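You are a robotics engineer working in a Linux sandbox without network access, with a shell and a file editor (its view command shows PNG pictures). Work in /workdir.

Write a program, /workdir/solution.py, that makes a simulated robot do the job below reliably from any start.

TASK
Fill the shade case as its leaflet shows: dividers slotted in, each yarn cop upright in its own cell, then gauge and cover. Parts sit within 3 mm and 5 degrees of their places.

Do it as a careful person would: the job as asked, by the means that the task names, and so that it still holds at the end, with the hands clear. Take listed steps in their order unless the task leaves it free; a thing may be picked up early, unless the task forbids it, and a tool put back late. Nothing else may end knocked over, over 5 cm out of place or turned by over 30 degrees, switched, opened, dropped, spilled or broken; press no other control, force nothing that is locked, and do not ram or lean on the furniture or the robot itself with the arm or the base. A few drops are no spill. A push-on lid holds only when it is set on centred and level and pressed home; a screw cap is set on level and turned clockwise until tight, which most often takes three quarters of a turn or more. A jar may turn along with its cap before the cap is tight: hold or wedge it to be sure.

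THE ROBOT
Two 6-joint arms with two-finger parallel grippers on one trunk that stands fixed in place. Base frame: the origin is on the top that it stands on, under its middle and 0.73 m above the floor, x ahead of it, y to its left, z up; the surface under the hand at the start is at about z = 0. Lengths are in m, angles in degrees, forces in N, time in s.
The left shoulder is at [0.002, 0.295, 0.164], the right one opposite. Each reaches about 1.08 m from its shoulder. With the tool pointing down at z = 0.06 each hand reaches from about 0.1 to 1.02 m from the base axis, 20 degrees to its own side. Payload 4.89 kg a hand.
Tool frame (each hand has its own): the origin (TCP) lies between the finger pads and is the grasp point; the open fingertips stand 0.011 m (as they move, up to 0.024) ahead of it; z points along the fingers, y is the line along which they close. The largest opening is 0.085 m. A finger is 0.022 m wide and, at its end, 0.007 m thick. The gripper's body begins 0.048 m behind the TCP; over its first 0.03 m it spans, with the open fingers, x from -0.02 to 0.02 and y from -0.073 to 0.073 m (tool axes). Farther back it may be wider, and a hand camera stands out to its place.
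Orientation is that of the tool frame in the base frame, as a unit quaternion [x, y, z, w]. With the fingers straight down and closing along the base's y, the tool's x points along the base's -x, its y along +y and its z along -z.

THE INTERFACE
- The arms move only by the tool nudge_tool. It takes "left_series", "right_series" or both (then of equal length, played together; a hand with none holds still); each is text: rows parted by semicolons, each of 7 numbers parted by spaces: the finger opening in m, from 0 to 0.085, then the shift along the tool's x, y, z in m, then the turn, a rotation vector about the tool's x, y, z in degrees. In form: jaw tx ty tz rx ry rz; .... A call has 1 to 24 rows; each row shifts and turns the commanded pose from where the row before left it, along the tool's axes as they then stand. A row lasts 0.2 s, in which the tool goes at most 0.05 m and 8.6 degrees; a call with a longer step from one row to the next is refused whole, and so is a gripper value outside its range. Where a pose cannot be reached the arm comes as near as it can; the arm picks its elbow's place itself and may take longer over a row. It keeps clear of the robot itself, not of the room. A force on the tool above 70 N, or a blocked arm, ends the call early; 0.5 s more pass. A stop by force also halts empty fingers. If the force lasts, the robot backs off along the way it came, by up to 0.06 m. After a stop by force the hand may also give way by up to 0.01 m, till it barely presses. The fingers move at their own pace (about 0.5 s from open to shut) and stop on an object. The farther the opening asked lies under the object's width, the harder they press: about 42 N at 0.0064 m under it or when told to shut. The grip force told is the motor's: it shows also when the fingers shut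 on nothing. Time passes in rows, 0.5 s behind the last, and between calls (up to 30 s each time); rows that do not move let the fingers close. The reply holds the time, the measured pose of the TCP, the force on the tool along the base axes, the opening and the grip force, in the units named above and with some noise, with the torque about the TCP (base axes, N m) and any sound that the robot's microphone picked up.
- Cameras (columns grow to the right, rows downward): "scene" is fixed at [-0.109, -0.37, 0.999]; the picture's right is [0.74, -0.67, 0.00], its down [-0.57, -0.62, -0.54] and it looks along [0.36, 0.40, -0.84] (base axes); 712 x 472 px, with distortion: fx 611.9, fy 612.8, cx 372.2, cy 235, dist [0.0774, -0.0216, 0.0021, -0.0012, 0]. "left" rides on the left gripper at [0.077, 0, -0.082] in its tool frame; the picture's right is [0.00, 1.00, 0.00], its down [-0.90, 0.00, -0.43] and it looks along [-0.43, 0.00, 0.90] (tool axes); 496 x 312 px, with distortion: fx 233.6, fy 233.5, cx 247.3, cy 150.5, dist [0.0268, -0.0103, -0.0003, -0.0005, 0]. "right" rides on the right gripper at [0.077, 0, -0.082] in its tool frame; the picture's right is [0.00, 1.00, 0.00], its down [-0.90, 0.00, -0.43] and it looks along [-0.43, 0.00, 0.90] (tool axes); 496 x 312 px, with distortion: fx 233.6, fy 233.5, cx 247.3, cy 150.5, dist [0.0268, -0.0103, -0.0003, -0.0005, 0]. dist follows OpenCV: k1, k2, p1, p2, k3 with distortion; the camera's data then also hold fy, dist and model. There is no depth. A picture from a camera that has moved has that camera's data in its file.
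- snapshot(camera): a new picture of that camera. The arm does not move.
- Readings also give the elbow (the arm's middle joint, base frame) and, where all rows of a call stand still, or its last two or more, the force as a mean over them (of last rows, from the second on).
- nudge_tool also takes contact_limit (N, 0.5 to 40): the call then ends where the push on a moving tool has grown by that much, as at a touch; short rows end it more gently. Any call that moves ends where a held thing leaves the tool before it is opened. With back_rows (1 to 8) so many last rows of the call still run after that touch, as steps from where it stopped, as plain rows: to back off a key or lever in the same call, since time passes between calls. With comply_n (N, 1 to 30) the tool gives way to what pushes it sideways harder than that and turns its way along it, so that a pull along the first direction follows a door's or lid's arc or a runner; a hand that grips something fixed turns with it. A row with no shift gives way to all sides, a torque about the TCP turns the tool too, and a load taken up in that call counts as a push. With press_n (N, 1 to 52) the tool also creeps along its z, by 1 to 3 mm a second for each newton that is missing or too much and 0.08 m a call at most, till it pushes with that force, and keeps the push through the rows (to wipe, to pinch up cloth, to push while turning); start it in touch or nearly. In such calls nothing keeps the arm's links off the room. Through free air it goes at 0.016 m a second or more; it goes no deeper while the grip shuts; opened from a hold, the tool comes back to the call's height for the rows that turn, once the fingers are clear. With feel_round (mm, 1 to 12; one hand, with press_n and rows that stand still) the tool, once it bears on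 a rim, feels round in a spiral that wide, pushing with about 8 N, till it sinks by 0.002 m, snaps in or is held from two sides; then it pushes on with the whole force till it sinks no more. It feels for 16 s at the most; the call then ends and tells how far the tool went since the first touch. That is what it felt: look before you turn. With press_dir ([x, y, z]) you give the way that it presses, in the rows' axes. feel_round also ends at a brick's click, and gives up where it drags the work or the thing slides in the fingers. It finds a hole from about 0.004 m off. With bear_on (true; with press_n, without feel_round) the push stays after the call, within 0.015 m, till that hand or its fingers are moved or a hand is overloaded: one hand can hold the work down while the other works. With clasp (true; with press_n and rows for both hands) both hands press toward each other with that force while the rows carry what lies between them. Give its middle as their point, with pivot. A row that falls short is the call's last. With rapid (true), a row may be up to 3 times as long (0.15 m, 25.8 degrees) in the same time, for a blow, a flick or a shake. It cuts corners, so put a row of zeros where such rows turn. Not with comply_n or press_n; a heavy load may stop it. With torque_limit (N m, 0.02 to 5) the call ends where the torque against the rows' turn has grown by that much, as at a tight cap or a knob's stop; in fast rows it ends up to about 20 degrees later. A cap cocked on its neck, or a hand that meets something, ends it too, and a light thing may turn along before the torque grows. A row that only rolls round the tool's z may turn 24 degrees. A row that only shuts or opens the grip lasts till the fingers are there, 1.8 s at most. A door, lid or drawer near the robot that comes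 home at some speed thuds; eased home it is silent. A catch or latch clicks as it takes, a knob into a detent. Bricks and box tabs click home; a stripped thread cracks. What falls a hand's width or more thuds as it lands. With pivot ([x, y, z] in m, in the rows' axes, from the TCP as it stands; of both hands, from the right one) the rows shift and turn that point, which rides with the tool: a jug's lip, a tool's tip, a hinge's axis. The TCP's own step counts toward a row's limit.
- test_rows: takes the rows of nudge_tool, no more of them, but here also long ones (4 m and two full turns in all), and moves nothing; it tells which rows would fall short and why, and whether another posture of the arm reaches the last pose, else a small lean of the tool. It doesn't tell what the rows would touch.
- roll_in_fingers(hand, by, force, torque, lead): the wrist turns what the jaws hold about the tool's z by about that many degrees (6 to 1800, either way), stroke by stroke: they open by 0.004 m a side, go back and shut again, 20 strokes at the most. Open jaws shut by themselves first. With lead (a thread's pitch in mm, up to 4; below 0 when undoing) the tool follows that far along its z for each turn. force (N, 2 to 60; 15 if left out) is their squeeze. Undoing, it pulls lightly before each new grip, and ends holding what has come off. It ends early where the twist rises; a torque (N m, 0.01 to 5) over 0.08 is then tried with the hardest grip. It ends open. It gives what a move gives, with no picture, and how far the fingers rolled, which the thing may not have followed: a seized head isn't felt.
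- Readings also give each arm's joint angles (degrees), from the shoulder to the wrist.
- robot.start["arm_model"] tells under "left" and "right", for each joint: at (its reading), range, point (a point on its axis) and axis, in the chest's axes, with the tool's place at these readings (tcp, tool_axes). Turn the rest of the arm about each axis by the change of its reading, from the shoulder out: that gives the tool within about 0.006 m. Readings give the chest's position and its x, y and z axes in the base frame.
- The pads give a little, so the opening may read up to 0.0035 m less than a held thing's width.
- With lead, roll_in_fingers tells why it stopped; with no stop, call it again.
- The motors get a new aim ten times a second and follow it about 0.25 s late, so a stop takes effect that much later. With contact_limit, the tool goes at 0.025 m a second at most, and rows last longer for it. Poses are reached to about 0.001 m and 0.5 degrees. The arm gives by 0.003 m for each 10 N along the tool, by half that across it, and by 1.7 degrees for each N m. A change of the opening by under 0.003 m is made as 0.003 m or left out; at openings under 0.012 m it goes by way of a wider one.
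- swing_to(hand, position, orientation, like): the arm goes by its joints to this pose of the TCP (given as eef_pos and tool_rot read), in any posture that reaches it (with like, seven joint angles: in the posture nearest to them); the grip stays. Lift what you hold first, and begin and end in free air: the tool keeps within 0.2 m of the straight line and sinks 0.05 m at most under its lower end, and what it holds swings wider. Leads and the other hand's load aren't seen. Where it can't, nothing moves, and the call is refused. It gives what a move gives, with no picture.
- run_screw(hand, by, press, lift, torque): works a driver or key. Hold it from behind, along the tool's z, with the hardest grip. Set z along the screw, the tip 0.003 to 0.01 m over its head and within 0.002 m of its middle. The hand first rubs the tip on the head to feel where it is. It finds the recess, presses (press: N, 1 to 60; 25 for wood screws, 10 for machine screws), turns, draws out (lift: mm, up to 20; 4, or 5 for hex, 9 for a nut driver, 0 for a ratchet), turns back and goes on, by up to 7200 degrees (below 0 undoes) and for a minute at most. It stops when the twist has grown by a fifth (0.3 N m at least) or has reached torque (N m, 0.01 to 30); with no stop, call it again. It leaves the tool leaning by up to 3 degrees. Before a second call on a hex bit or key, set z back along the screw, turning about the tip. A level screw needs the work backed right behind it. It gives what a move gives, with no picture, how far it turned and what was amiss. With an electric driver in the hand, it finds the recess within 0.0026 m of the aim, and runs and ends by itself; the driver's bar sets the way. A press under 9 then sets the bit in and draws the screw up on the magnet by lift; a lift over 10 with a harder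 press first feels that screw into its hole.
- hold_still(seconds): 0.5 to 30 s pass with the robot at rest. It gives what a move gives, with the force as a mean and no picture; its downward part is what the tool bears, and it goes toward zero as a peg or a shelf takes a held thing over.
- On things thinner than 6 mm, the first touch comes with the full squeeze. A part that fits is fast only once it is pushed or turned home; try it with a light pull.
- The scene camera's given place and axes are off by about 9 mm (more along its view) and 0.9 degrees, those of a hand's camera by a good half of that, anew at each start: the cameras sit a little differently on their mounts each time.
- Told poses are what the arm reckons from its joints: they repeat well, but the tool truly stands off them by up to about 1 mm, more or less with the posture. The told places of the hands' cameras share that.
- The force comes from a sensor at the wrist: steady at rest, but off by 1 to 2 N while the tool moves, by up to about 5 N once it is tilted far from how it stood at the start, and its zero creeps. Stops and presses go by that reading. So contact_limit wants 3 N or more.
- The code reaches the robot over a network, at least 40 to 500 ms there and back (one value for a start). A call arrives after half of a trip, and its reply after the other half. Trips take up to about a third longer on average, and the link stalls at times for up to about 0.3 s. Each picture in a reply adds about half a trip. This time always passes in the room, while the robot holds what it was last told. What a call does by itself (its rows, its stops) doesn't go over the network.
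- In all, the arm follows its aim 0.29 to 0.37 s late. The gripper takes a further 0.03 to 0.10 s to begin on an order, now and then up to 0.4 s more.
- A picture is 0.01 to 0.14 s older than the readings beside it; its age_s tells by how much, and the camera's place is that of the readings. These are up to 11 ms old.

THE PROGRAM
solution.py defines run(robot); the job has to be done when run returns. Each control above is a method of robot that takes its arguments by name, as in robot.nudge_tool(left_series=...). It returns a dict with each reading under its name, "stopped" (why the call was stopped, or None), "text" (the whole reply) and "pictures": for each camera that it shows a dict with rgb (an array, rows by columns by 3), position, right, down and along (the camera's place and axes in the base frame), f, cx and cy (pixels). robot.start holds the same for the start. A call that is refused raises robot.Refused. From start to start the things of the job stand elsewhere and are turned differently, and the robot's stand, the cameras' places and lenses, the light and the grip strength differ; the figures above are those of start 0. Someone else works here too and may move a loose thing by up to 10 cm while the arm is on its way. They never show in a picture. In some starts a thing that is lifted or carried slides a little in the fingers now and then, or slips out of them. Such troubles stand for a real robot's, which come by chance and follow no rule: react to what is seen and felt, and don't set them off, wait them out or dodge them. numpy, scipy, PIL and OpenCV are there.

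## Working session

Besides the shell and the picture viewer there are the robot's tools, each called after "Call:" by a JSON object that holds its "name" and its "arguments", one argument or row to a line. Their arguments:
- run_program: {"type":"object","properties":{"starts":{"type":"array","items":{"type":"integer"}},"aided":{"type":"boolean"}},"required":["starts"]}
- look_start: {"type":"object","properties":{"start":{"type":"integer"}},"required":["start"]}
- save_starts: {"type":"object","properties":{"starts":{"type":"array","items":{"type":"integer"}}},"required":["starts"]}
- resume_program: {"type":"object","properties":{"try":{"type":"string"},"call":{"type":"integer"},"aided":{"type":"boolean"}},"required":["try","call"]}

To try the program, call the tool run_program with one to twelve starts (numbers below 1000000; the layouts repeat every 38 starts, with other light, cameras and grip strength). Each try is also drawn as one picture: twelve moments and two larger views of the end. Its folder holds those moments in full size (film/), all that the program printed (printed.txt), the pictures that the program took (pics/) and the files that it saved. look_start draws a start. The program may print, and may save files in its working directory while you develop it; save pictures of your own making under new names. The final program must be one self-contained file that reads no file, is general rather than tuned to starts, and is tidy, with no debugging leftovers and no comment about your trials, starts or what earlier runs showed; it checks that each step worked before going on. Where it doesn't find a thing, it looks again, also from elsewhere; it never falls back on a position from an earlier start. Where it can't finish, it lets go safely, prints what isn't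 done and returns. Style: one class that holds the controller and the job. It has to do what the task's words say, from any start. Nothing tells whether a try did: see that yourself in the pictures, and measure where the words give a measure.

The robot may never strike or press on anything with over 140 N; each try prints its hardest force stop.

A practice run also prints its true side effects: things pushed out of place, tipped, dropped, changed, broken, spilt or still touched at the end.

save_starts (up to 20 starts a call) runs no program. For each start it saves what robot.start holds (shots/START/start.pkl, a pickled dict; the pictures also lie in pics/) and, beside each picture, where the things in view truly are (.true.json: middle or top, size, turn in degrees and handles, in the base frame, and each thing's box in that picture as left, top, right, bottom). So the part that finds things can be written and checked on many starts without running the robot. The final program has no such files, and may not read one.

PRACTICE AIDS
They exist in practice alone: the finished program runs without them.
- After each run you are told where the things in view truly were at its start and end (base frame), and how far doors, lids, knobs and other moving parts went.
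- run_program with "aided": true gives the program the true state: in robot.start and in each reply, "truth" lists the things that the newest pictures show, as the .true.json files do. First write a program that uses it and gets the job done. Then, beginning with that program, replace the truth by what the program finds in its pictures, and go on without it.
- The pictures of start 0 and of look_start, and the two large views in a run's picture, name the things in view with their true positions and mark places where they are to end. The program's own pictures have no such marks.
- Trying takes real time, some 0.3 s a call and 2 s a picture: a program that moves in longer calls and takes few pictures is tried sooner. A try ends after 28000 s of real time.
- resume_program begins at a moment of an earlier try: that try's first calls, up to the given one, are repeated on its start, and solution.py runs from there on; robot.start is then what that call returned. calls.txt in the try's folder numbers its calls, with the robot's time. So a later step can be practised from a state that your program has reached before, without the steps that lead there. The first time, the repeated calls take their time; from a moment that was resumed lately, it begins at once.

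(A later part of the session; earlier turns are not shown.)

```bash
cd /workdir && cat src/35_cops.py src/40_kit.py
```

```text
# ---------------------------------------------------------------- the parts, as they look

def rings(profile, count):
    """Points and normals on a cop, for rings given as (radius, height over its foot, the normal's lean)."""
    spins = turn(Z, np.arange(count) * 360 / count)
    return (np.concatenate([spins @ (radius * X + (height - 0.0345) * Z) for radius, height, _ in profile]),
            np.concatenate([spins @ turn(Y, -lean) @ X for _, _, lean in profile]))


def box_skin(kind, offset):
    """Points and normals on a part's faces or, with an offset, that far out all round it."""
    points, normals = [], []
    for way in grid(*[[-1, 0, 1]] * 3):
        if np.abs(way).sum() == 1 or (offset and way.any()):
            spots = grid(*[[side * size / 2] if side else np.linspace(-size / 2, size / 2, int(size / 0.014) + 3)[1:-1]
                           for side, size in zip(way, SIZE[kind])])
            points, normals = points + list(spots + offset * unit(way)), normals + [unit(way)] * len(spots)
    return np.array(points), np.array(normals)


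def rectangle(half_x, half_y, height, count, sign=1):
    """The lines round a level rectangle, each with the way out of it (or into it)."""
    across = max(4, int(count * half_y / half_x))
    return [line for s in (1, -1) for line in (
        ((0.003 - half_x, s * half_y, height), (half_x - 0.003, s * half_y, height), count, sign * s * Y),
        ((s * half_x, -0.7 * half_y, height), (s * half_x, 0.7 * half_y, height), across, sign * s * X))]


# For each kind: where its colour shows (weight 1) and where it does not.
SKINS = {kind: [(1, *box_skin(kind, 0)), (-1, *box_skin(kind, 0.004))] for kind in ("long", "short", "gauge")}
SKINS["cop"] = [(1, *rings([(0.0175, height, 0) for height in (0.009, 0.022, 0.036, 0.05)] + [(0.012, 0.059, 45)], 10)),
                (-0.15, *rings([(0.012, 0, -90), (0.003, 0.069, 90)], 4)),
                (-1, *rings([(0.022, height, 0) for height in (0.01, 0.03, 0.05)]
                            + [(0.017, 0.064, 45), (0.014, 0.067, 70), (0.018, -0.002, -45), (0.012, -0.002, -85)], 12))]
YARN = rings([(0.0178, 0.004, 0), (0.0178, 0.054, 0), (0.0068, 0.065, 0)], 36)[0]
KNOB = rings([(0.0125, 0.0715, 0), (0.0125, 0.0835, 0), (0.0105, 0.0875, 0)], 24)[0]
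SLOTS = [((c + s * 0.0023, -0.001, 0.015), (c + s * 0.0023, 0.001, 0.015), 2, -s * X) for c in (-0.05, 0, 0.05) for s in (1, -1)]
TOP_EDGES = {"long": along_lines(rectangle(0.1005, 0.002, 0.015, 24) + SLOTS),
             "short": along_lines(rectangle(0.0755, 0.002, 0.015, 24)),
             "cover": along_lines(rectangle(0.111, 0.094, 0.0245, 20) + rectangle(0.108, 0.091, 0.0245, 20, -1))}


def likeness(view, colour):
    """For each pixel, how likely it shows yarn of that colour, or brass."""
    if not hasattr(view, "likeness"):
        smooth, chances = cv2.GaussianBlur(view.tones, (0, 0), 0.7), {}
        for name, tone in {**YARNS, **BACKGROUNDS}.items():
            light, red, yellow = np.moveaxis(smooth - np.float32(tone), -1, 0)
            width = float(0.04 + 0.2 * np.hypot(tone[1], tone[2]))
            misfit = np.maximum(light / 0.25, -light / 0.45) ** 2 + (red ** 2 + yellow ** 2) / width ** 2
            chances[name] = (1 + misfit / 8) ** -5 / width
        total = sum(chances.values()) + 0.01
        pale = (chances["white"] + chances["grey"]) * np.where(view.rgb[..., 0] > 250, np.float32(0.4), np.float32(1))
        view.likeness = {name: chance / total for name, chance in {**chances, "white": pale, "grey": pale}.items()}
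        view.likeness["brass"] = np.clip(5 * (smooth[..., 2] - smooth[..., 1] + 0.3 * np.maximum(smooth[..., 0], 0)) - 1, 0, 1)
    return view.likeness[colour]


def lightness(views, pose):
    """How light a cop's yarn is against the bench round it."""
    levels, (_, points, normals) = [], SKINS["cop"][0]
    for view in views:
        skin = apply(pose, points)
        skin = skin[(dot(normals @ pose[:3, :3].T, unit(view.pose[:3, 3] - skin)) > 0.3) & in_sight(view, skin)]
        bench = pose[:3, 3] * [1, 1, 0] + turn(Z, np.arange(0, 360, 15)) @ (0.04 * X) + MAT * Z
        bench = bench[in_sight(view, bench)]
        if len(skin) > 8 and len(bench) > 8:
            levels.append(np.percentile(sample(view.tones, project(view, skin))[:, 0], 80)
                          - np.percentile(sample(view.tones, project(view, bench))[:, 0], 70))
    return np.median(levels) if levels else np.nan


def scores(views, part, poses, solids=()):
    """How well the colours bear out a part at each pose (0 to 1), and how many pictures' worth of it is in sight."""
    total = worth = np.zeros(len(poses))
    for view in views:
        if not in_sight(view, poses[:, :3, 3]).any():
            continue
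        eye, score = unit(apply(inverse(poses), view.pose[None, :3, 3])[:, 0]), 0.0
        for sign, points, normals in SKINS[part.kind][::-1]:
            facing = eye @ normals.T
            weights = np.maximum(0.35 - np.abs(facing) if sign == -1 else facing - 0.1, 0)
            spots = apply(poses, points)[weights > 0]
            values, seen = np.zeros(weights.shape), weights.copy()
            values[weights > 0] = sample(likeness(view, part.colour), project(view, spots))
            seen[weights > 0] *= in_sight(view, spots, solids)
            score = score + sign * dot(values, seen) / (seen.sum(1) + 1e-9)
        share = seen.sum(1) / weights.sum(1)
        total, worth = total + share * score, worth + share
    return total / (worth + 0.3), worth


def part_edges(view, pose, part, solids):
    """The edges of a part that stand out in this view."""
    if part.kind == "cop":
        direction = np.multiply(YARNS[part.colour], (0.25, 1, 1))
        image = view.tones @ np.float32(direction / (direction @ YARNS[part.colour]))
        tip, outward = rings([(0.0066, 0.069, 0)], 16)
        facing = unit(apply(inverse(pose), view.pose[None, :3, 3]) - tip)[:, 2] > 0.7
        return [(image, 0.06, *outline(view, pose, YARN, solids)),
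                (-image, 0.06, *seen_edges(view, pose, tip[facing], np.cross(Z, outward[facing]), outward[facing], solids))]
    if part.kind == "gauge":
        points, normals = outline(view, pose, grid(*np.outer(SIZE["gauge"], [-0.5, 0.5])), solids)
        upper = points[:, 2] > -0.008
        return [(view.tones @ np.float32([0.4, -1, 1]), 0.03, points[upper], normals[upper])]
    edges = seen_edges(view, pose, *TOP_EDGES[part.kind], solids)
    if part.kind == "cover":
        return [(view.tones[..., 2], 0.03, *edges), (view.tones[..., 1], 0.02, *outline(view, pose, KNOB, solids))]
    return [(view.light, 0.02, *edges)]


def fit_part(views, part, pose, spread, solids=(), axes=np.eye(3), rounds=((4, 4), (0, 3), (0, 2))):
    """Refines a part's pose on its edges. spread is for a shift along and a turn about the given axes."""
    middle = frame(pose[:3, 3], axes)

    def place(values, view):
        return middle @ nudged(values[:6]) @ inverse(middle) @ pose, view.pose

    values, met, tried = fit_edges(views, lambda view, at: part_edges(view, at, part, solids), place, spread, rounds)
    return Record(pose=place(values, views[0])[0], share=met / max(tried, 1), tried=tried)


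# ---------------------------------------------------------------- searching

def ground(case, points):
    """The height of what a thing stands on at these points."""
    x, y = np.moveaxis(apply(inverse(case), points), -1, 0)[:2]
    return np.where((abs(x) < 0.075) & (abs(y) < 0.1), CASE_FLOOR, MAT * ((x > -0.179) & (abs(y) < 0.439)))


def resting(kind, case, places):
    """Poses at rest, from rows of x, y, yaw and lean. What neither stands nor lies is propped on the mat's edge."""
    x, y, yaw, lean = np.transpose(places)
    axes = turn(Z, yaw) @ turn(X, lean)
    height = ground(case, np.stack([x, y, 0 * x], 1)) * (lean % 90 == 0) + np.abs(axes[:, 2]) @ SIZE[kind] / 2
    return frame(np.stack([x, y, height], 1), axes)


def find_by_colour(views, part, case, area, solids, count):
    """The likeliest poses of a cop or the gauge within an area, standing or lying, as (score, pose)."""
    plan = from_above(views, lambda view: likeness(view, part.colour), 0.032, np.add(area, [-0.04, 0.04] * 2), 0.004)
    blobs = cv2.morphologyEx(cv2.GaussianBlur(plan.values, (0, 0), 2), cv2.MORPH_TOPHAT, np.ones((15, 15)))
    blobs = np.pad(blobs[10:-10, 10:-10], 10)
    blobs[blobs > 0.08] *= distance_to(solids, plan.points[blobs > 0.08]) > (0.012 if part.kind == "cop" else 0.03)
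    random, found = np.random.default_rng(0), []
    for _ in range(count):
        seed = plan.points[np.unravel_index(blobs.argmax(), blobs.shape)]
        if blobs.max() <= 0.08:
            break
        options, ways = [], [(0, 0), (0, 90), (180, 90)]
        if part.kind == "cop" and set(ground(case, seed + grid([-0.03, 0.03], [-0.03, 0.03], [0]))) == {0, MAT}:
            ways += [(0, 22), (180, 22)]
        for yaw, lean in ways:
            best = grid([seed[0]], [seed[1]], yaw + np.arange(0, 180, 15), [lean])
            for spread in (0.01, 0.005, 0.0025, 0.0012):
                trials = np.r_[best, best[np.arange(48) % len(best)] + random.normal(0, [spread, spread, 2000 * spread, 0], (48, 4))]
                marks = scores(views, part, resting(part.kind, case, trials))[0]
                best = trials[np.argsort(-marks)[:4]]
            options.append((marks.max() - 0.03 * (lean == 22), resting(part.kind, case, best[:1])[0]))
        score, pose = max(options, key=lambda option: option[0])
        blobs[distance_to([solid(pose, SIZE[part.kind]), solid(frame(seed), (0, 0, 0))], plan.points) < 0.025] = 0
        if all(np.linalg.norm(pose[:3, 3] - other[:3, 3]) > 0.03 for _, other in found):
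            found.append((score, pose))
    return sorted(found, key=lambda option: -option[0])


def thin_lines(views, channel, height, area, solids):
    """A map, at that height, of what stands out as a thin line in one of the tones."""
    def feature(view):
        return np.minimum(cv2.morphologyEx(view.tones[..., channel], cv2.MORPH_TOPHAT, np.ones((15, 15))), 0.5)

    return from_above(views, feature, height, area, 0.002, solids)


def find_dividers(views, area, solids):
    """The likeliest dividers that stand on the mat, by their light top edges, as (kind, pose)."""
    def pattern(x, y):
        return (x < 0.07) * (1.0 * (y < 0.002) - ((y > 0.004) & (y < 0.009)))

    plan, found = thin_lines(views, 0, 0.041, area, solids), []
    for score, pose in best_matches(plan, pattern, 0.075, np.arange(-90, 90, 2), 7, 0.14):
        steps = np.arange(-0.15, 0.1501, 0.002)
        spots = (apply(pose, grid(steps, [-0.007, -0.002, 0, 0.002, 0.007], [0])) - plan.points[0, 0]) / plan.cell
        values = sample(plan.values, spots[:, 1::-1]).reshape(-1, 5)
        present = np.clip(4 * (values[:, 1:4].max(1) - values[:, ::4].mean(1)) / score - 1.8, -1, 1)
        _, kind, middle = max((present[np.abs(steps - middle) < SIZE[kind][0] / 2].sum(), kind, middle)
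                              for kind in ("long", "short") for middle in steps[np.abs(steps) < 0.05])
        if score > 0.15 and distance_to(solids, pose[:3, 3]) > 0.005:
            found.append((kind, pose @ frame((middle, 0, -0.015))))
    return found


def find_cover(views, area, solids):
    """The likeliest pose of the cover on the bench, by its brass frame."""
    def pattern(x, y):
        beyond = np.abs(np.maximum(x - 0.1095, y - 0.0925))
        return 1.0 * (beyond < 0.002) - ((beyond > 0.003) & (beyond < 0.007))

    return best_matches(thin_lines(views, 2, 0.0865, area, solids), pattern, 0.155, np.arange(-90, 90, 2))[0][1] @ frame(-0.0245 * Z)
```

```bash
cd /workdir && cat src/45_grips.py src/50_motion.py src/60_plan.py
```

```text
# ---------------------------------------------------------------- holding

WIDTH = {"long": 0.004, "short": 0.004, "gauge": 0.005, "cop": 0.036, "cover": 0.025}
TAKE = {"long": 0.02, "short": 0.02, "gauge": 0.02, "cop": 0.052, "cover": 0.05}
RELEASE = {"long": 0.014, "short": 0.014, "gauge": 0.014, "cop": 0.044, "cover": 0.05}


def grips(kind):
    """The ways to hold a part, as its poses in the tool frame, and how much each is to be avoided."""
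    def grip(ahead, lean, point, spin=0):
        return frame(ahead * Z, turn(Y, lean) @ turn(X, 180) @ turn(Z, spin)) @ frame(-np.array(point))

    if kind == "cop":
        ways = [(grip(0.014, lean, (0, 0, 0.0095)), abs(lean) / 40)
                for lean in (0, 12, -12, 25, -25, 40, -40, 55, -55, 70, -70, 80, -80, 95, -95, 115, -115)]
    elif kind == "cover":
        ways = [(grip(0, 0, (0, 0, 0.054), spin), 0.3 * (spin != 90)) for spin in range(0, 180, 30)]
    else:
        best, others = {"long": (0.025, (-0.035, -0.025, 0, 0.035)), "short": (0, (-0.01, 0.01)), "gauge": (0, ())}[kind]
        ways = [(grip(0.016, lean, (x, 0, SIZE[kind][2] / 2 - 0.006 + 0.002 * (kind == "gauge"))), 40 * abs(x - best) + abs(lean) / 10)
                for x in (best, *others) for lean in (0, 15, -15, 30, -30)]
    return np.array([way[0] for way in ways]), np.array([way[1] for way in ways])


def alike(kind):
    """The turns after which a part looks the same."""
    return frame(axes=turn(Z, np.arange(0, 360, 15 if kind == "cop" else 180)))


def lowest(poses, spheres):
    """The height of the lowest point of spheres that ride on poses."""
    return (apply(poses, spheres[:, :3])[..., 2] - spheres[:, 3]).min(-1)


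def way_in(kind, poses, tools):
    """For parts at poses and the tool poses that grip them: the straight way out, up to where the part is clear."""
    rise = np.maximum(-tools[..., 2, 2], 0.45)
    hover, top = ((CLEAR - low) / rise for low in (lowest(tools, hand_spheres(TAKE[kind])), lowest(poses, hull(kind))))
    hover = np.maximum(hover, 0.05)
    marks = np.stack([0 * hover, 0.2 * hover, 0.5 * hover, hover, np.maximum(top, hover)], -1)
    return tools[..., None, :, :] @ frame(-marks[..., None] * Z)


def way_out(kind, poses, tools):
    """For parts set down at poses by the tool: the way down from where they are clear, and the empty hand's way back."""
    fingers = hand_spheres(RELEASE[kind])
    back = tools @ frame(-0.045 * Z)
    rise = np.maximum(CLEAR - np.minimum(lowest(poses, hull(kind)), lowest(tools, fingers)), 0.02)[..., None]
    return np.stack([frame(rise * Z) @ tools, frame(0.3 * rise * Z) @ tools, tools, tools @ frame(-0.02 * Z), back,
                     frame(np.maximum(CLEAR + 0.01 - lowest(back, fingers), 0)[..., None] * Z) @ back], -3)


def settled(kind, case, pose):
    """The pose at rest on the bench that is meant by a measured one, if there is one near it."""
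    lean = np.degrees(np.arccos(np.clip(pose[2, 2], -1, 1)))
    level = np.cross(Z, pose[:3, 2]) if lean > 45 else pose[:3, 0]
    rest = resting(kind, case, [(*pose[:2, 3], np.degrees(np.arctan2(level[1], level[0])), 90 * (lean > 45))])[0]
    return rest if abs(lean - 90 * (lean > 45)) < 5 and abs(rest[2, 3] - pose[2, 3]) < 0.004 else pose


def misplacement(part, home):
    """How far a part is from its place: in m and in degrees."""
    shift, rotation = difference(home @ alike(part.kind), part.pose)
    if part.kind == "cop":
        return np.linalg.norm(shift[0]), np.degrees(np.arccos(np.clip(part.pose[2, 2], -1, 1)))
    return np.linalg.norm(shift[0]), np.linalg.norm(rotation, axis=1).min()


def parts_in_order():
    """The parts in the leaflet's order, each with its place in the case's frame."""
    def part(name, kind, x, y, yaw=0, colour=None):
        return Record(name=name, kind=kind, colour=colour, pose=None, last=None, grip=None, done=False,
                      home=frame((x, y, CASE_FLOOR + SIZE[kind][2] / 2), turn(Z, yaw)))

    return ([part(f"{where} long divider", "long", x, 0, 90) for where, x in (("back", 0.025), ("front", -0.025))]
            + [part(f"{where} short divider", "short", 0, y) for where, y in (("left", 0.05), ("middle", 0), ("right", -0.05))]
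            + [part(f"{colour} cop", "cop", x, y, colour=colour) for colour, (x, y) in zip(YARNS, grid(ROWS, COLUMNS))]
            + [part("gauge", "gauge", GAUGE_SLOT, 0, 90, "brass"), part("cover", "cover", -0.008, 0, 90)])


class Unfinished(Exception):
    """The job cannot be carried on."""


class ShadeCaseJob:
    """Drives the two arms, keeps track of the parts on the bench and fills the case."""

    def __init__(self, robot):
        self.robot = robot
        self.state = robot.start
        self.random = np.random.default_rng(0)
        self.aim = {hand: self.measured(hand) for hand in HANDS}
        self.jaw = {hand: OPEN for hand in HANDS}
        self.held = {hand: None for hand in HANDS}
        self.rest = {hand: None for hand in HANDS}
        self.mount = {hand: np.eye(4) for hand in HANDS}
        self.case = None
        self.parts = parts_in_order()
        self.racks = []

    # ------------------------------------------------------------ moving

    def measured(self, hand):
        return frame(self.state[hand + "_eef_pos"], Rotation.from_quat(self.state[hand + "_tool_rot"]).as_matrix())

    def joints(self, hand):
        return np.radians(np.delete(self.state[hand + "_joint angles"], 2))

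    def opening(self, hand):
        return self.state[hand + "_width"]

    def send(self, hand, poses, still=0, **options):
        """Plays poses as rows, then stands still for some rows; tells whether all of them ran."""
        poses = np.concatenate([poses, np.repeat(poses[-1:], still, 0)])
        for rows in np.array_split(poses, -(-len(poses) // 24)):
            steps = np.hstack(difference(np.concatenate([self.aim[hand][None], rows[:-1]]), rows))
            text = "; ".join(" ".join(f"{value:.6f}" for value in (self.jaw[hand], *step)) for step in steps)
            self.state = self.robot.nudge_tool(**{hand + "_series": text}, **options)
            shift, rotation = difference(rows[-1], self.measured(hand))
            ended = self.state["stopped"] or np.linalg.norm(shift) > 0.008 or np.linalg.norm(rotation) > 4
            self.aim[hand], self.rest[hand] = self.measured(hand) if ended else rows[-1], None
            if ended:
                return False
        return True

    def straight(self, hand, goal, step=0.025, **options):
        shift, rotation = difference(self.aim[hand], goal)
        count = int(max(np.linalg.norm(shift) / step, np.linalg.norm(rotation) / 6)) + 1
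        return self.send(hand, between(self.aim[hand], goal, np.arange(1, count + 1) / count), **options)

    def position(self, hand, goal):
        """Takes the tool, in free air, to a pose as exactly as it goes."""
        for _ in range(3):
            if not self.straight(hand, goal, still=1):
                return False
            shift, rotation = difference(goal, self.measured(hand))
            if np.abs(shift).max() < 0.0005 and np.abs(rotation).max() < 0.3:
                break
            self.aim[hand] = self.measured(hand)
        return True

    def set_jaw(self, hand, opening):
        self.jaw[hand] = opening
        self.send(hand, self.aim[hand][None], still=1)

    def travel(self, hand, goal):
        """Takes the arm to these joint angles by a way that is clear of everything; tells whether it got there."""
        way = self.route(hand, goal)
        if way is None:
            return False
        poses = arm_shape(hand, way)[0]
        shift, rotation = difference(poses[:-1], poses[1:])
        rows = np.r_[0, np.cumsum(np.maximum(np.linalg.norm(shift, axis=1) / 0.045, np.linalg.norm(rotation, axis=1) / 8))]
        marks = np.interp(np.linspace(0, rows[-1] + 2, int(rows[-1]) + 4)[1:], [0, 1.5, rows[-1] + 1.0, rows[-1] + 2],
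                          [0, min(0.5, rows[-1] / 3), max(rows[-1] - 0.2, rows[-1] / 2), rows[-1]])
        self.aim[hand] = self.measured(hand)
        return self.send(hand, arm_shape(hand, np.stack([np.interp(marks, rows, angles) for angles in way.T], 1))[0], still=2)

    def route(self, hand, goal):
        """Closely spaced joint angles from here to the goal, or None."""
        if np.isnan(goal).any():
            return None
        ends = np.stack([self.joints(hand), goal])
        poses = arm_shape(hand, ends)[0]
        raised = [joints_for(hand, frame(height * Z) @ poses) for height in (0.03, 0.07, 0.12, 0.2)]
        detours = [[]] + [[pair[side]] for pair in raised[:2] for side in (0, 1)] + [list(pair) for pair in raised]
        for count in range(120):
            swing = self.random.normal(0, 0.35, 6)
            swing[3:] = [swing[1] + swing[2], 0, 0] + swing[3:] * (count > 30)
            via = ends.mean(0) + swing + (RESTS[0] - ends.mean(0)) * self.random.uniform(0, 0.7) * [0.3, 1, 1, 1, 1, 0]
            first, last = self.random.integers(len(raised), size=2)
            detours.append([leg for leg in (raised[first][0], np.clip(via, JOINT_LOW, JOINT_HIGH), raised[last][1])
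                            if not np.isnan(leg).any()])
        load = self.held[hand]
        spheres = hand_spheres(max(self.opening(hand), self.jaw[hand]))
        spheres = np.r_[spheres, carried(load.grip, hull(load.kind))] if load else spheres
        solids, other = self.solids(load), self.body(other_hand(hand))

        def margins(joints):
            moving, room = self.clearance(hand, joints, spheres, solids)
            return np.stack([room, gap_between(moving, other) - 0.012, (moving[..., 2] - moving[..., 3]).min(-1) - CLEAR + 0.01], 1)

        at_ends = margins(ends)
        for detour in detours:
            corners = np.array([ends[0], *detour, ends[1]])
            if np.isnan(corners).any():
                continue
            way = np.concatenate([np.linspace(a, b, int(np.abs((b - a) * [3, 3, 3, 1.5, 1.5, 1]).max() / 0.08) + 2)
                                  for a, b in zip(corners, corners[1:])])
            gone = np.r_[0, np.cumsum(np.linalg.norm(np.diff(arm_shape(hand, way)[0][:, :3, 3], axis=0), axis=1))][:, None]
            slope = np.array([0.1, 0.1, 0.5])
            needed = np.minimum(np.minimum(at_ends[0] + slope * gone, at_ends[1] + slope * (gone[-1] - gone)), 0.015) - 0.004
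            if (margins(way[::5]) > needed[::5]).all() and (margins(way) > needed).all():
                return way
        return None

    def body(self, hand, joints=None):
        """The spheres that fill an arm and its hand, as they stand or at other joint angles."""
        tool, links = arm_shape(hand, self.joints(hand) if joints is None else joints)
        return np.concatenate([links, carried(tool, hand_spheres(self.opening(hand)))])

    def clearance(self, hand, joints, spheres, solids):
        """For rows of joint angles: the spheres that move, and how far they stay from the solids, the post and the arm itself."""
        tool, links = arm_shape(hand, joints)
        moving = np.concatenate([links[:, 8:], carried(tool, spheres)], 1)
        own = gap_between(moving[:, 20:], links[:, :16]) - 0.027
        room = (distance_to(solids, moving[..., :3]) - moving[..., 3]).min(1)
        return moving, np.min([own, gap_between(moving, POST) - 0.003, room], 0)

    def solids(self, ignore=None):
        """Everything on and round the bench that the arms have to keep clear of."""
        if self.case is None:
            return [solid(frame((0.5, 0, 0)), (2, 2, 0.24)), solid(frame((0.5, -1.02, 0)), (2, 1, 2)),
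                    solid(frame((1.2, 0, 0)), (1, 2, 2)), solid(frame((0.68, 0, 0)), (0.3, 0.7, 0.6))]
        loose = [part for part in self.parts if part.pose is not None and part is not ignore]
        return fixtures(self.case) + self.racks + [solid(part.pose, SIZE[part.kind], part.kind == "cop") for part in loose]

    def rests(self, hand):
        """The places where an arm can wait, as indices into RESTS; the one where it is comes first."""
        free = self.clearance(hand, RESTS, hand_spheres(OPEN), self.solids())[1] > 0.015
        return sorted(np.flatnonzero(free), key=lambda index: index != self.rest[hand])

    def park(self, hand, rest=None):
        """Takes an arm out of the way; tells whether it got there."""
        for index in self.rests(hand) if rest is None else [rest]:
            if self.rest[hand] == index or self.travel(hand, RESTS[index]):
                self.rest[hand] = index
                return True
        return False

    def go(self, hand, pose, rest):
        """Travels to a tool pose, with the other arm waiting at that rest."""
        other = other_hand(hand)
        return ((self.park(other, rest) or (not self.held[hand] and self.park(hand) and self.park(other, rest)))
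                and self.travel(hand, joints_for(hand, pose)))

    # ------------------------------------------------------------ looking

    def snap(self, hand):
        """A picture from a hand's camera, with all that is needed to measure in it."""
        picture = self.robot.snapshot(camera=hand)["pictures"][hand]
        axes = Rotation.from_matrix(np.transpose([picture[name] for name in ("right", "down", "along")])).as_matrix()
        tool = self.measured(hand)
        view = Record(rgb=np.asarray(picture["rgb"]), told=frame(tool[:3, 3] + tool[:3, :3] @ CAMERA_AT, axes), tool=tool,
                      focal=np.array([picture["f"], picture.get("fy", picture["f"])]),
                      centre=np.array([picture["cx"], picture["cy"]]), dist=np.array(picture.get("dist", [0.0] * 5)),
                      robot=np.concatenate([POST] + [self.body(side) for side in HANDS]))
        view.pose = view.told @ self.mount[hand]
        prepare(view, self.case, self.solids()[2:] if self.case is not None else ())
        return view

    def look(self, hand, target, offset, spread=25):
        """A picture of target, taken from as near to target + offset as the arm can put its camera, or None."""
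        self.park(other_hand(hand))
        self.jaw[hand] = OPEN
        distance, wanted = np.linalg.norm(offset), -unit(np.asarray(offset, float))
        sights = unit(wanted + np.r_[np.zeros((1, 3)), self.random.normal(0, np.radians(spread) / 2, (40, 3))])
        sights, rolls = np.repeat(sights, 18, 0), np.tile(np.arange(0, 360, 20), len(sights))
        flat = unit(np.cross(sights, turn(Z, rolls) @ X))
        axes = np.stack([np.cross(flat, sights), flat, sights], -1) @ turn(Y, 30)
        joints = joints_for(hand, frame(target - distance * sights - axes @ CAMERA_AT, axes))
        cost = 4 * np.arccos(np.clip(sights @ wanted, -1, 1)) + 0.5 * np.arccos(np.clip(-axes[:, 2, 2], -1, 1)) \
            + 0.3 * np.abs(joints - self.joints(hand)).max(1)
        order = np.array([index for index in np.argsort(cost) if np.isfinite(cost[index])][:300], int)
        if not len(order):
            return None
        moving, room = self.clearance(hand, joints[order], hand_spheres(OPEN), self.solids())
        lines = target - np.linspace(0.1, 0.8, 8)[:, None] * distance * sights[order][:, None]
        lines = np.concatenate([lines, np.full(lines.shape[:2] + (1,), 0.02)], -1)
        other = self.body(other_hand(hand))
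        good = np.min([gap_between(lines, arm_shape(hand, joints[order])[1][:, :28]), gap_between(lines, other), room - 0.012,
                       gap_between(moving, other) - 0.025, (moving[..., 2] - moving[..., 3]).min(1) - CLEAR], 0) > 0
        for index in order[good][:3]:
            if self.travel(hand, joints[index]):
                return self.snap(hand)
        return None

    def looks(self, hand, sights):
        """The pictures that can be had of (target, offset) pairs."""
        return [view for view in (self.look(hand, np.array(target, float), offset) for target, offset in sights) if view]

    # ------------------------------------------------------------ planning

    def judge(self, hand, ways, opening, part, held_as=None):
        """What it costs to run the tool along each of the ways (inf if it cannot), and where the other arm waits then."""
        shape, ways = ways.shape[:-3], ways.reshape((-1,) + ways.shape[-3:])
        joints = joints_for(hand, ways)
        costs, rests = np.full(len(ways), np.inf), np.zeros(len(ways), int)
        with np.errstate(invalid="ignore"):
            usable = np.flatnonzero(np.abs(np.diff(joints, axis=1)).max((1, 2)) < 0.9)
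        solids, spheres, other = self.solids(part), hand_spheres(opening), other_hand(hand)
        room, swept = np.ones(len(usable)), np.zeros((len(usable), 0, 4))
        for step in np.argsort(ways[:, :, 2, 3].mean(0)):
            moving, margin = self.clearance(hand, joints[usable, step], spheres, solids)
            if held_as is not None and step > 0:
                load = apply(ways[usable, step] @ held_as.reshape(-1, 4, 4)[usable], hull(part.kind)[:, :3])
                margin = np.minimum(margin, distance_to(solids[2:], load).min(1) + 0.006)
            kept = margin > 0.0015
            usable, room = usable[kept], np.minimum(room, margin)[kept]
            swept = np.concatenate([swept[kept], moving[kept][:, ::2]], 1)
        for rank, rest in enumerate(self.rests(other)):
            apart = gap_between(swept, self.body(other, RESTS[rest])) - 0.015
            cost = 250 * np.maximum(0.009 - np.minimum(room, apart), 0) + 0.3 * (rank > 0) \
                + 0.1 * np.abs(joints[usable, 0] - self.joints(hand)).max(1)
            better = (apart > 0) & (cost < costs[usable])
            costs[usable[better]], rests[usable[better]] = cost[better], rest
            usable, room, swept = (values[apart < 0.009] for values in (usable, room, swept))
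        return costs.reshape(shape), rests.reshape(shape)

    def destinations(self, part, home):
        """Lists of poses that a part may be taken to, the best list first, with the costs of the single poses."""
        if home:
            poses = self.case @ part.home @ alike(part.kind)
            if part.kind == "gauge":
                poses = poses[[np.argmax(poses[:, :3, 0] @ part.facing)]]
            yield "home", poses, np.zeros(len(poses))
        if part.kind != "cop":
            return
        spots = apply(self.case, grid(np.arange(-0.13, 0.18, 0.03), np.arange(-0.39, 0.4, 0.03), [0.03]))
        free = np.minimum(distance_to(self.solids(part)[2:], spots), distance_to(self.solids(part)[2:], spots - 0.015 * Z))
        reach = np.linalg.norm(spots[:, :2] - ARM_BASE[:2], axis=1)
        costs = 2 * np.linalg.norm(spots - part.last, axis=1) - 10 * np.minimum(free, 0.08) + self.random.uniform(0, 0.1, len(spots))
        chosen = []
        for index in np.argsort(costs):
            if free[index] > 0.045 and 0.3 < reach[index] < 0.8 and all(np.linalg.norm(spots[index] - spots[k]) > 0.07 for k in chosen):
                chosen.append(index)
        for name, lean, count in (("stand", 0, 3), ("stand", 0, 10), ("lay", 90, 4)):
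            places = np.array([(*spots[index, :2], yaw, lean) for index in chosen[:count] for yaw in range(0, 360, 30)])
            if len(places):
                poses = resting("cop", self.case, places)[:, None] @ alike("cop")[[6, 18] if lean else [0]]
                yield name, poses.reshape(-1, 4, 4), np.repeat(costs[chosen[:count]] + 1, 24 if lean else 12)

    def plan_put(self, hand, part, held_as, poses, costs):
        """For each grip: the cost of the best of the poses to set the part down at, that pose, and the other arm's rest."""
        poses = np.broadcast_to(poses, (len(held_as),) + poses.shape)
        more, rests = self.judge(hand, way_out(part.kind, poses, poses @ inverse(held_as)[:, None]), RELEASE[part.kind], part)
        best, rows = (costs + more).argmin(1), np.arange(len(held_as))
        return (costs + more)[rows, best], poses[rows, best], rests[rows, best]

    def plan(self, part, home=True):
        """The best way to take a part such that it can be set down at its place or else somewhere handier, or None."""
        held_as, dislike = grips(part.kind)
        poses = np.broadcast_to(part.pose @ alike(part.kind), (len(held_as), len(alike(part.kind)), 4, 4))
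        tools = poses @ inverse(held_as)[:, None]
        takes, plans = {}, []
        for rank, (name, targets, target_costs) in enumerate(self.destinations(part, home)):
            for hand in HANDS:
                handicap = 3 * rank + 0.7 * (hand == "left")
                if plans and min(plan.cost for plan in plans) < handicap + 0.5:
                    continue
                if hand not in takes:
                    costs, rests = self.judge(hand, way_in(part.kind, poses, tools), TAKE[part.kind], part,
                                              np.broadcast_to(held_as[:, None], tools.shape))
                    steep = -tools[..., 2, 2]
                    takes[hand] = np.where(steep > 0.45, costs + 2 * np.abs(tools[..., 2, 1]), np.inf), rests
                costs, rests = takes[hand]
                usable = np.flatnonzero(np.isfinite(costs.min(1)) & ((name != "home") | (-held_as[:, 2, 2] > 0.85)))
                if len(usable):
                    total = costs[usable].min(1) + dislike[usable] + self.plan_put(hand, part, held_as[usable], targets, target_costs)[0]
                    grip = usable[total.argmin()]
                    way = costs[grip].argmin()
                    plans.append(Record(cost=total.min() + handicap, hand=hand, to=name, rest=rests[grip, way], grip=held_as[grip],
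                                        turned=alike(part.kind)[way]))
        return min((plan for plan in plans if np.isfinite(plan.cost)), key=lambda plan: plan.cost, default=None)
```

```bash
cd /workdir && cat dev/off.py dev/fake.py dev/t_plan.py dev/t_kit2.py dev/t_cop.py dev/sv.py; cat shots/0/pics/000_scene.true.json | head -c 3000; ls shots/0 shots/0/pics
```

```text
import sys,glob,pickle,time,os; sys.path.insert(0,'/workdir/dev')
src=''.join(open(f).read() for f in sorted(glob.glob('/workdir/src/*.py')))
open('/workdir/dev/g.py','w').write(src)
from g import *
from sv import tile
np.set_printoptions(suppress=True,precision=2,linewidth=200)
def surveys():
    for f in sorted(glob.glob('/workdir/runs/01[12]_start*/survey.pkl'),key=lambda f:int(f.split('start')[1].split('/')[0])):
        d=pickle.load(open(f,'rb')); d['views']=[Record(**v) for v in d['views']]; d['n']=int(f.split('start')[1].split('/')[0]); yield d
def prep(v):
    v.depth=free_sight(v,None); v.light=((cv2.cvtColor(v.rgb,cv2.COLOR_RGB2GRAY)/np.float32(255))**2.2).astype('f4')
    ref=np.median(v.rgb[v.depth>1],0); v.light/=np.float32((ref.mean()/255)**2.2*2.5); v.tones=tones(v,ref)
def yaw(T): return np.degrees(np.arctan2(T[1,0],T[0,0]))
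COL='red pink orange yellow green teal blue purple white grey brown black'.split()
def tpose(t):
    if 'cop' not in t['name']: return frame(t['centre'],turn(Z,t['yaw']))
    if t['centre'][2]<0.03: return frame(t['centre'],turn(Z,t['yaw']-90)@turn(Y,90))
    return frame(t['centre'])
def ready():
    if os.path.exists('/tmp/ready.pkl'): return pickle.load(open('/tmp/ready.pkl','rb'))
    out=[]
    for d in surveys():
        for v in d['views']: v.told=frame(v.tool[:3,3]+v.tool[:3,:3]@CAMERA_AT,v.told[:3,:3]); v.pose=v.told
        for h in HANDS:
            V=[v for v in d['views'] if v.hand==h and v.tag=='case']
            for v in V: prep(v)
            c,m,met=fit_case_and_mount(V,frame(d['C']))
            for v in d['views']:
                if v.hand==h: v.pose=v.told@m
        for v in d['views']:
            for k in('tones','light','depth'): v.__dict__.pop(k,None)
        d['case']=frame(d['C']); d['T']={t['name'].split()[0]:t for t in d['truth'] if 'cop' in t['name']}
        out.append(d)
    pickle.dump(out,open('/tmp/ready.pkl','wb')); return out
_fx=fixtures
def fixtures(case): return _fx(case)[2:]
from off import *
import json
class Fake:
    """kinematic robot"""
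    class Refused(Exception): pass
    def __init__(s):
        s.q={h:RESTS[0].copy() for h in HANDS}; s.w={h:OPEN for h in HANDS}; s.rows=0; s.start=s.read()
    def read(s):
        d={'stopped':None}
        for h in HANDS:
            T=arm_shape(h,s.q[h])[0]; d[h+'_eef_pos']=T[:3,3]; d[h+'_tool_rot']=Rotation.from_matrix(T[:3,:3]).as_quat(); d[h+'_joint angles']=np.insert(np.degrees(s.q[h]),2,0); d[h+'_width']=s.w[h]
        return d
    def nudge_tool(s,**k):
        for h in HANDS:
            if h+'_series' in k:
                T=arm_shape(h,s.q[h])[0]
                for r in k[h+'_series'].split(';'):
                    v=np.array(r.split(),float); assert np.linalg.norm(v[1:4])<=.05 and np.linalg.norm(v[4:])<=8.6,v
                    T=T@nudged(np.r_[v[1:4],np.radians(v[4:])]); s.w[h]=v[0]; s.rows+=1
                    q=joints_for(h,T)
                    if not np.isnan(q).any(): s.q[h]=q
        return s.read()
def layout(n):
    T={}
    for f in glob.glob(f'/workdir/shots/{n}/pics/*.true.json'):
        for t in json.load(open(f))['things']: T[(t['name'],tuple(t['centre']))]=t
    for d in SURV:
        if d['n']==n:
            for t in d['truth']: T[(t['name'],tuple(t['centre']))]=t
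    T=list(T.values()); sd=[t for t in T if 'short' in t['name']]
    C=np.array([sd[0]['centre'][0]-0.0644,max(t['centre'][1] for t in sd)+0.16,0])
    return C,T
SURV=[dict(n=d['n'],truth=d['truth']) for d in ready()]
from fake import *
t0=time.time(); from collections import Counter; cnt=Counter()
for n in eval(sys.argv[1]):
    C,T=layout(n); r=Fake(); j=ShadeCaseJob(r); j.case=frame(C); out=[]
    for p,(x,y,z,a) in zip(j.parts[:5]+j.parts[-2:],[(-.0806,.28,.026,90),(-.1306,.28,.026,90),(.0644,-.16,.026,0),(.0644,-.2,.026,0),(.0644,-.24,.026,0),(-.0256,.3,.032,90),(.114,.275,.062,90)]): p.pose=frame(C+(x,y,z),turn(Z,a)); p.facing=Y
    for p in j.parts:
        for t in T:
            if p.kind=='cop' and t['name'].startswith(p.colour):
                p.pose=frame(t['centre'],turn(Z,t['yaw'])@turn(X,90))if t['tilt']>45 else frame(t['centre'])
                if t['tilt']>45:
                    want=(-X if abs(p.pose[0,2])>.7 else -Y)*(1 if len(sys.argv)<3 else -1)
                    if p.pose[:3,2]@want<0: p.pose=p.pose@frame(axes=turn(X,180))
                p.pose=settled('cop',j.case,p.pose)
    for p in j.parts:
        if p.pose is None: p.pose=j.case@p.home; continue
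        seq=[]; p0=p.pose
        for k in range(4):
            p.last=p.pose[:3,3]; pl=j.plan(p)
            if pl is None: seq.append('NONE'); break
            h=pl.hand; pose=p.pose@pl.turned; w=way_in(p.kind,pose,pose@inverse(pl.grip)); j.jaw[h]=TAKE[p.kind]
            ok=j.go(h,w[3],pl.rest); r.q[h]=joints_for(h,w[4]); r.w[h]=j.jaw[h]=WIDTH[p.kind]; j.state=r.read(); j.held[h]=p; p.grip=pl.grip
            for name,poses,costs in j.destinations(p,True):
                if name!=pl.to: continue
                c,t,rest=[x[0] for x in j.plan_put(h,p,pl.grip[None],poses,costs)]
                if np.isfinite(c): break
            w=way_out(p.kind,t,t@inverse(pl.grip)); ok2=j.go(h,w[0],rest); r.q[h]=joints_for(h,w[-1]); j.state=r.read(); j.held[h]=None; p.pose=settled(p.kind,j.case,t) if pl.to!='home' else t
            lean=np.degrees(np.arctan2(pl.grip[0,2],-pl.grip[2,2]))
            seq.append(f"{h[0]}{pl.to[0]}{lean:.0f}/{pl.cost:.1f}"+('' if ok else '!go')+('' if ok2 else '!put')); cnt[h[0]+pl.to]+=1
            if pl.to=='home': break
        s=' '.join(seq)
        if 'NONE' in s or '!' in s or len(seq)>2 or (len(sys.argv)>3): out.append(f"{p.name.split()[0]}({p0[0,3]:.2f},{p0[1,3]:.2f},{'lie' if p0[2,2]<.5 else 'up'}) {s}")
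        p.pose=j.case@p.home
    print(n,r.rows,out,flush=True)
print(cnt,time.time()-t0)
from off import *
D=ready(); t0=time.time()
for d in D[:int(sys.argv[1])]:
    V=[v for v in d['views'] if v.tag in('find','cop','kit')]; sol=fixtures(d['case']); C=d['C']
    for v in V: prepare(v,d['case'],sol)
    area=(C[0]-.3,C[0]+.36,C[1]-.45,C[1]+.6); out=[]
    sp=[.004,.004,.001,.003,.003,.03]
    f=fit_part(V,Record(kind='cover'),find_cover(V,area,sol),sp,sol); sol=sol+[solid(f.pose,SIZE['cover'])]; out.append(f'c {f.share:.2f}')
    for kind,p in find_dividers(V,area,sol):
        f=fit_part(V,Record(kind=kind),p,sp,sol); q=(f.pose[:3,3]-C)*1e3
        out.append(f"{kind[0]} {f.share:.2f}"+(f" {q[1]:.0f}" if q[1]>0 else ''))
    sol+=[solid(tpose(t),SIZE['cop'],True) for t in d['T'].values()]; G=Record(kind='gauge',colour='brass')
    for s,p in find_by_colour(V,G,d['case'],area,sol,4):
        f=fit_part(V,G,p,sp,sol); q=(f.pose[:3,3]-C)*1e3
        if f.share>.3: out.append(f"g {s:.2f} {f.share:.2f} ({q[0]:.1f} {q[1]:.1f} {q[2]:.0f} {yaw(f.pose):.1f})")
    print(d['n'],'|'.join(out))
print(time.time()-t0)
from off import *
D=ready(); t0=time.time(); LL={}
for d in D[:int(sys.argv[1])]:
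    V=[v for v in d['views'] if v.tag in('find','cop')]; sol=fixtures(d['case']); C=d['C']
    for v in V: prepare(v,d['case'],sol)
    out=[]
    for c in COL:
        F=find_cops(V,c,d['case'],(0.03,C[0]+.3,C[1]-.6,C[1]+.35),sol,4 if c in('white','grey') else 2)
        t=d['T'].get(c)
        if t: F2=sorted(F,key=lambda f:np.linalg.norm(f[1][:3,3]-t['centre'])) if c in('white','grey') else F
        else: F2=F
        if not F: out.append(f'{c} NONE'); continue
        s,p=F2[0]; q,met=fit_cop(V,c,p,[.004,.004,.001,.03,.03],sol)
        e=(q[:3,3]-t['centre'])*1e3 if t else np.zeros(3); e0=(p[:3,3]-t['centre'])*1e3 if t else np.zeros(3)
        LL.setdefault(c,[]).append((lightness(V,q),s,met,F[1+(c in('white','grey'))][0] if len(F)>(2 if c in('white','grey') else 1) else 0,np.linalg.norm(e0),np.linalg.norm(e)))
        if np.linalg.norm(e)>4 or s<.45 or met<.45 or (t and (t['tilt']>45)!=(q[2,2]<.7)): out.append(f"{c} s{s:.2f} m{met:.2f} e{e} e0{e0} {'lie' if q[2,2]<.7 else 'up'}")
    print(d['n'],out)
print(time.time()-t0)
for c,L in LL.items(): L=np.array(L); print(f'{c:7s}',*[np.nanpercentile(L[:,k],[0,50,100]) for k in range(6)])
import sys,pickle,cv2,numpy as np
def tile(ims,c,sc=1.0,labels=None,out='/workdir/dev/v/t.png'):
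    ims=[cv2.resize(np.ascontiguousarray(i),None,fx=sc,fy=sc,interpolation=cv2.INTER_AREA if sc<1 else cv2.INTER_CUBIC) for i in ims]
    ims=[np.dstack([i]*3) if i.ndim==2 else i for i in ims]
    if labels:
        for i,l in zip(ims,labels): cv2.putText(i,str(l),(4,14),0,0.45,(255,0,0),1)
    H=max(i.shape[0] for i in ims);W=max(i.shape[1] for i in ims)
    ims=[np.pad(i,((0,H-i.shape[0]),(0,W-i.shape[1]),(0,0))) for i in ims]
    while len(ims)%c: ims.append(np.zeros_like(ims[0]))
    cv2.imwrite(out,np.vstack([np.hstack(ims[i:i+c]) for i in range(0,len(ims),c)])[...,::-1])
if __name__=='__main__':
    d=pickle.load(open(sys.argv[1],'rb'))
    tile([v['rgb'][::-1,::-1] for v in d['views']],4,1.0,[f"{i} {v['tag']}" for i,v in enumerate(d['views'])])
{"time_s": 0.0, "things": [{"name": "long divider", "centre": [0.225, 0.37, 0.026], "size": [0.201, 0.004, 0.03], "yaw": -90.0, "tilt": 0, "foot_top_z": [0.011, 0.041], "box": [209, 137, 273, 205]}, {"name": "long divider", "centre": [0.275, 0.37, 0.026], "size": [0.201, 0.004, 0.03], "yaw": -90.0, "tilt": 0, "foot_top_z": [0.011, 0.041], "box": [229, 124, 293, 191]}, {"name": "short divider", "centre": [0.42, -0.07, 0.026], "size": [0.151, 0.004, 0.03], "yaw": 0.0, "tilt": 0, "foot_top_z": [0.011, 0.041], "box": [440, 225, 500, 282]}, {"name": "short divider", "centre": [0.42, -0.11, 0.026], "size": [0.151, 0.004, 0.03], "yaw": 0.0, "tilt": 0, "foot_top_z": [0.011, 0.041], "box": [457, 239, 516, 297]}, {"name": "short divider", "centre": [0.42, -0.15, 0.026], "size": [0.151, 0.004, 0.03], "yaw": 0.0, "tilt": 0, "foot_top_z": [0.011, 0.041], "box": [473, 252, 534, 312]}, {"name": "red yarn cop", "centre": [0.402, -0.405, 0.018], "size": [0.036, 0.036, 0.069], "yaw": -1.0, "tilt": 90, "foot_top_z": [-0.007, 0.043], "box": [594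, 373, 630, 405]}, {"name": "pink yarn cop", "centre": [0.202, -0.013, 0.044], "size": [0.036, 0.036, 0.069], "yaw": 88.0, "tilt": 0, "foot_top_z": [0.009, 0.078], "box": [350, 286, 371, 306]}, {"name": "orange yarn cop", "centre": [0.491, -0.263, 0.044], "size": [0.036, 0.036, 0.069], "yaw": -149.0, "tilt": 0, "foot_top_z": [0.009, 0.078], "box": [568, 281, 598, 313]}, {"name": "yellow yarn cop", "centre": [0.434, -0.221, 0.044], "size": [0.036, 0.036, 0.069], "yaw": -90.0, "tilt": 0, "foot_top_z": [0.009, 0.078], "box": [529, 285, 556, 317]}, {"name": "green yarn cop", "centre": [0.28, -0.339, 0.044], "size": [0.036, 0.036, 0.069], "yaw": 48.0, "tilt": 0, "foot_top_z": [0.009, 0.078], "box": [525, 396, 556, 429]}, {"name": "teal yarn cop", "centre": [0.375, -0.276, 0.044], "size": [0.036, 0.036, 0.069], "yaw": -100.0, "tilt": 0, "foot_top_z": [0.009, 0.078], "box": [531, 328, 562, 361]}, {"name": "blue yarn cop", "centre": [0.296, -0.084, 0.044], "size": [0.036, 0.036, 0.069], "yaw": 159.0, "tilt": 0, "foot_top_z": [0.009, 0.078], "box": [417, 280, 440, 312]}, {"name": "purple yarn cop", "centre": [0.229, -0.272, 0.044], "size": [0.036, 0.036, 0.069], "yaw": 177.0, "tilt": 0, "foot_top_z": [0.009, 0.078], "box": [471, 385, 500, 418]}, {"name": "white yarn cop", "centre": [0.524, 0.003, 0.044], "size": [0.036, 0.036, 0.069], "yaw": 31.0, "tilt": 0, "foot_top_z": [0.009, 0.078], "box": [468, 179, 491, 210]}, {"name": "grey yarn cop", "centre": [0.298, -0.157, 0.044], "size": [0.036, 0.036, 0.069], "yaw": -118.0, "tilt": 0, "foot_top_z": [0.009, 0.078], "box": [449, 308, 473, 341]}, {"name": "brown yarn cop", "centre": [0.498, -0.203, 0.044], "size": [0.036, 0.036, 0.069], "yaw": -12.0, "tilt": 0, "foot_top_z": [0.009, 0.078], "box": [543, 256, 571, 288]}]}shots/0:
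pics
start.pkl

shots/0/pics:
000_left.json
000_left.png
000_left.true.json
000_right.json
000_right.png
000_right.true.json
000_scene.json
000_scene.png
000_scene.true.json
```

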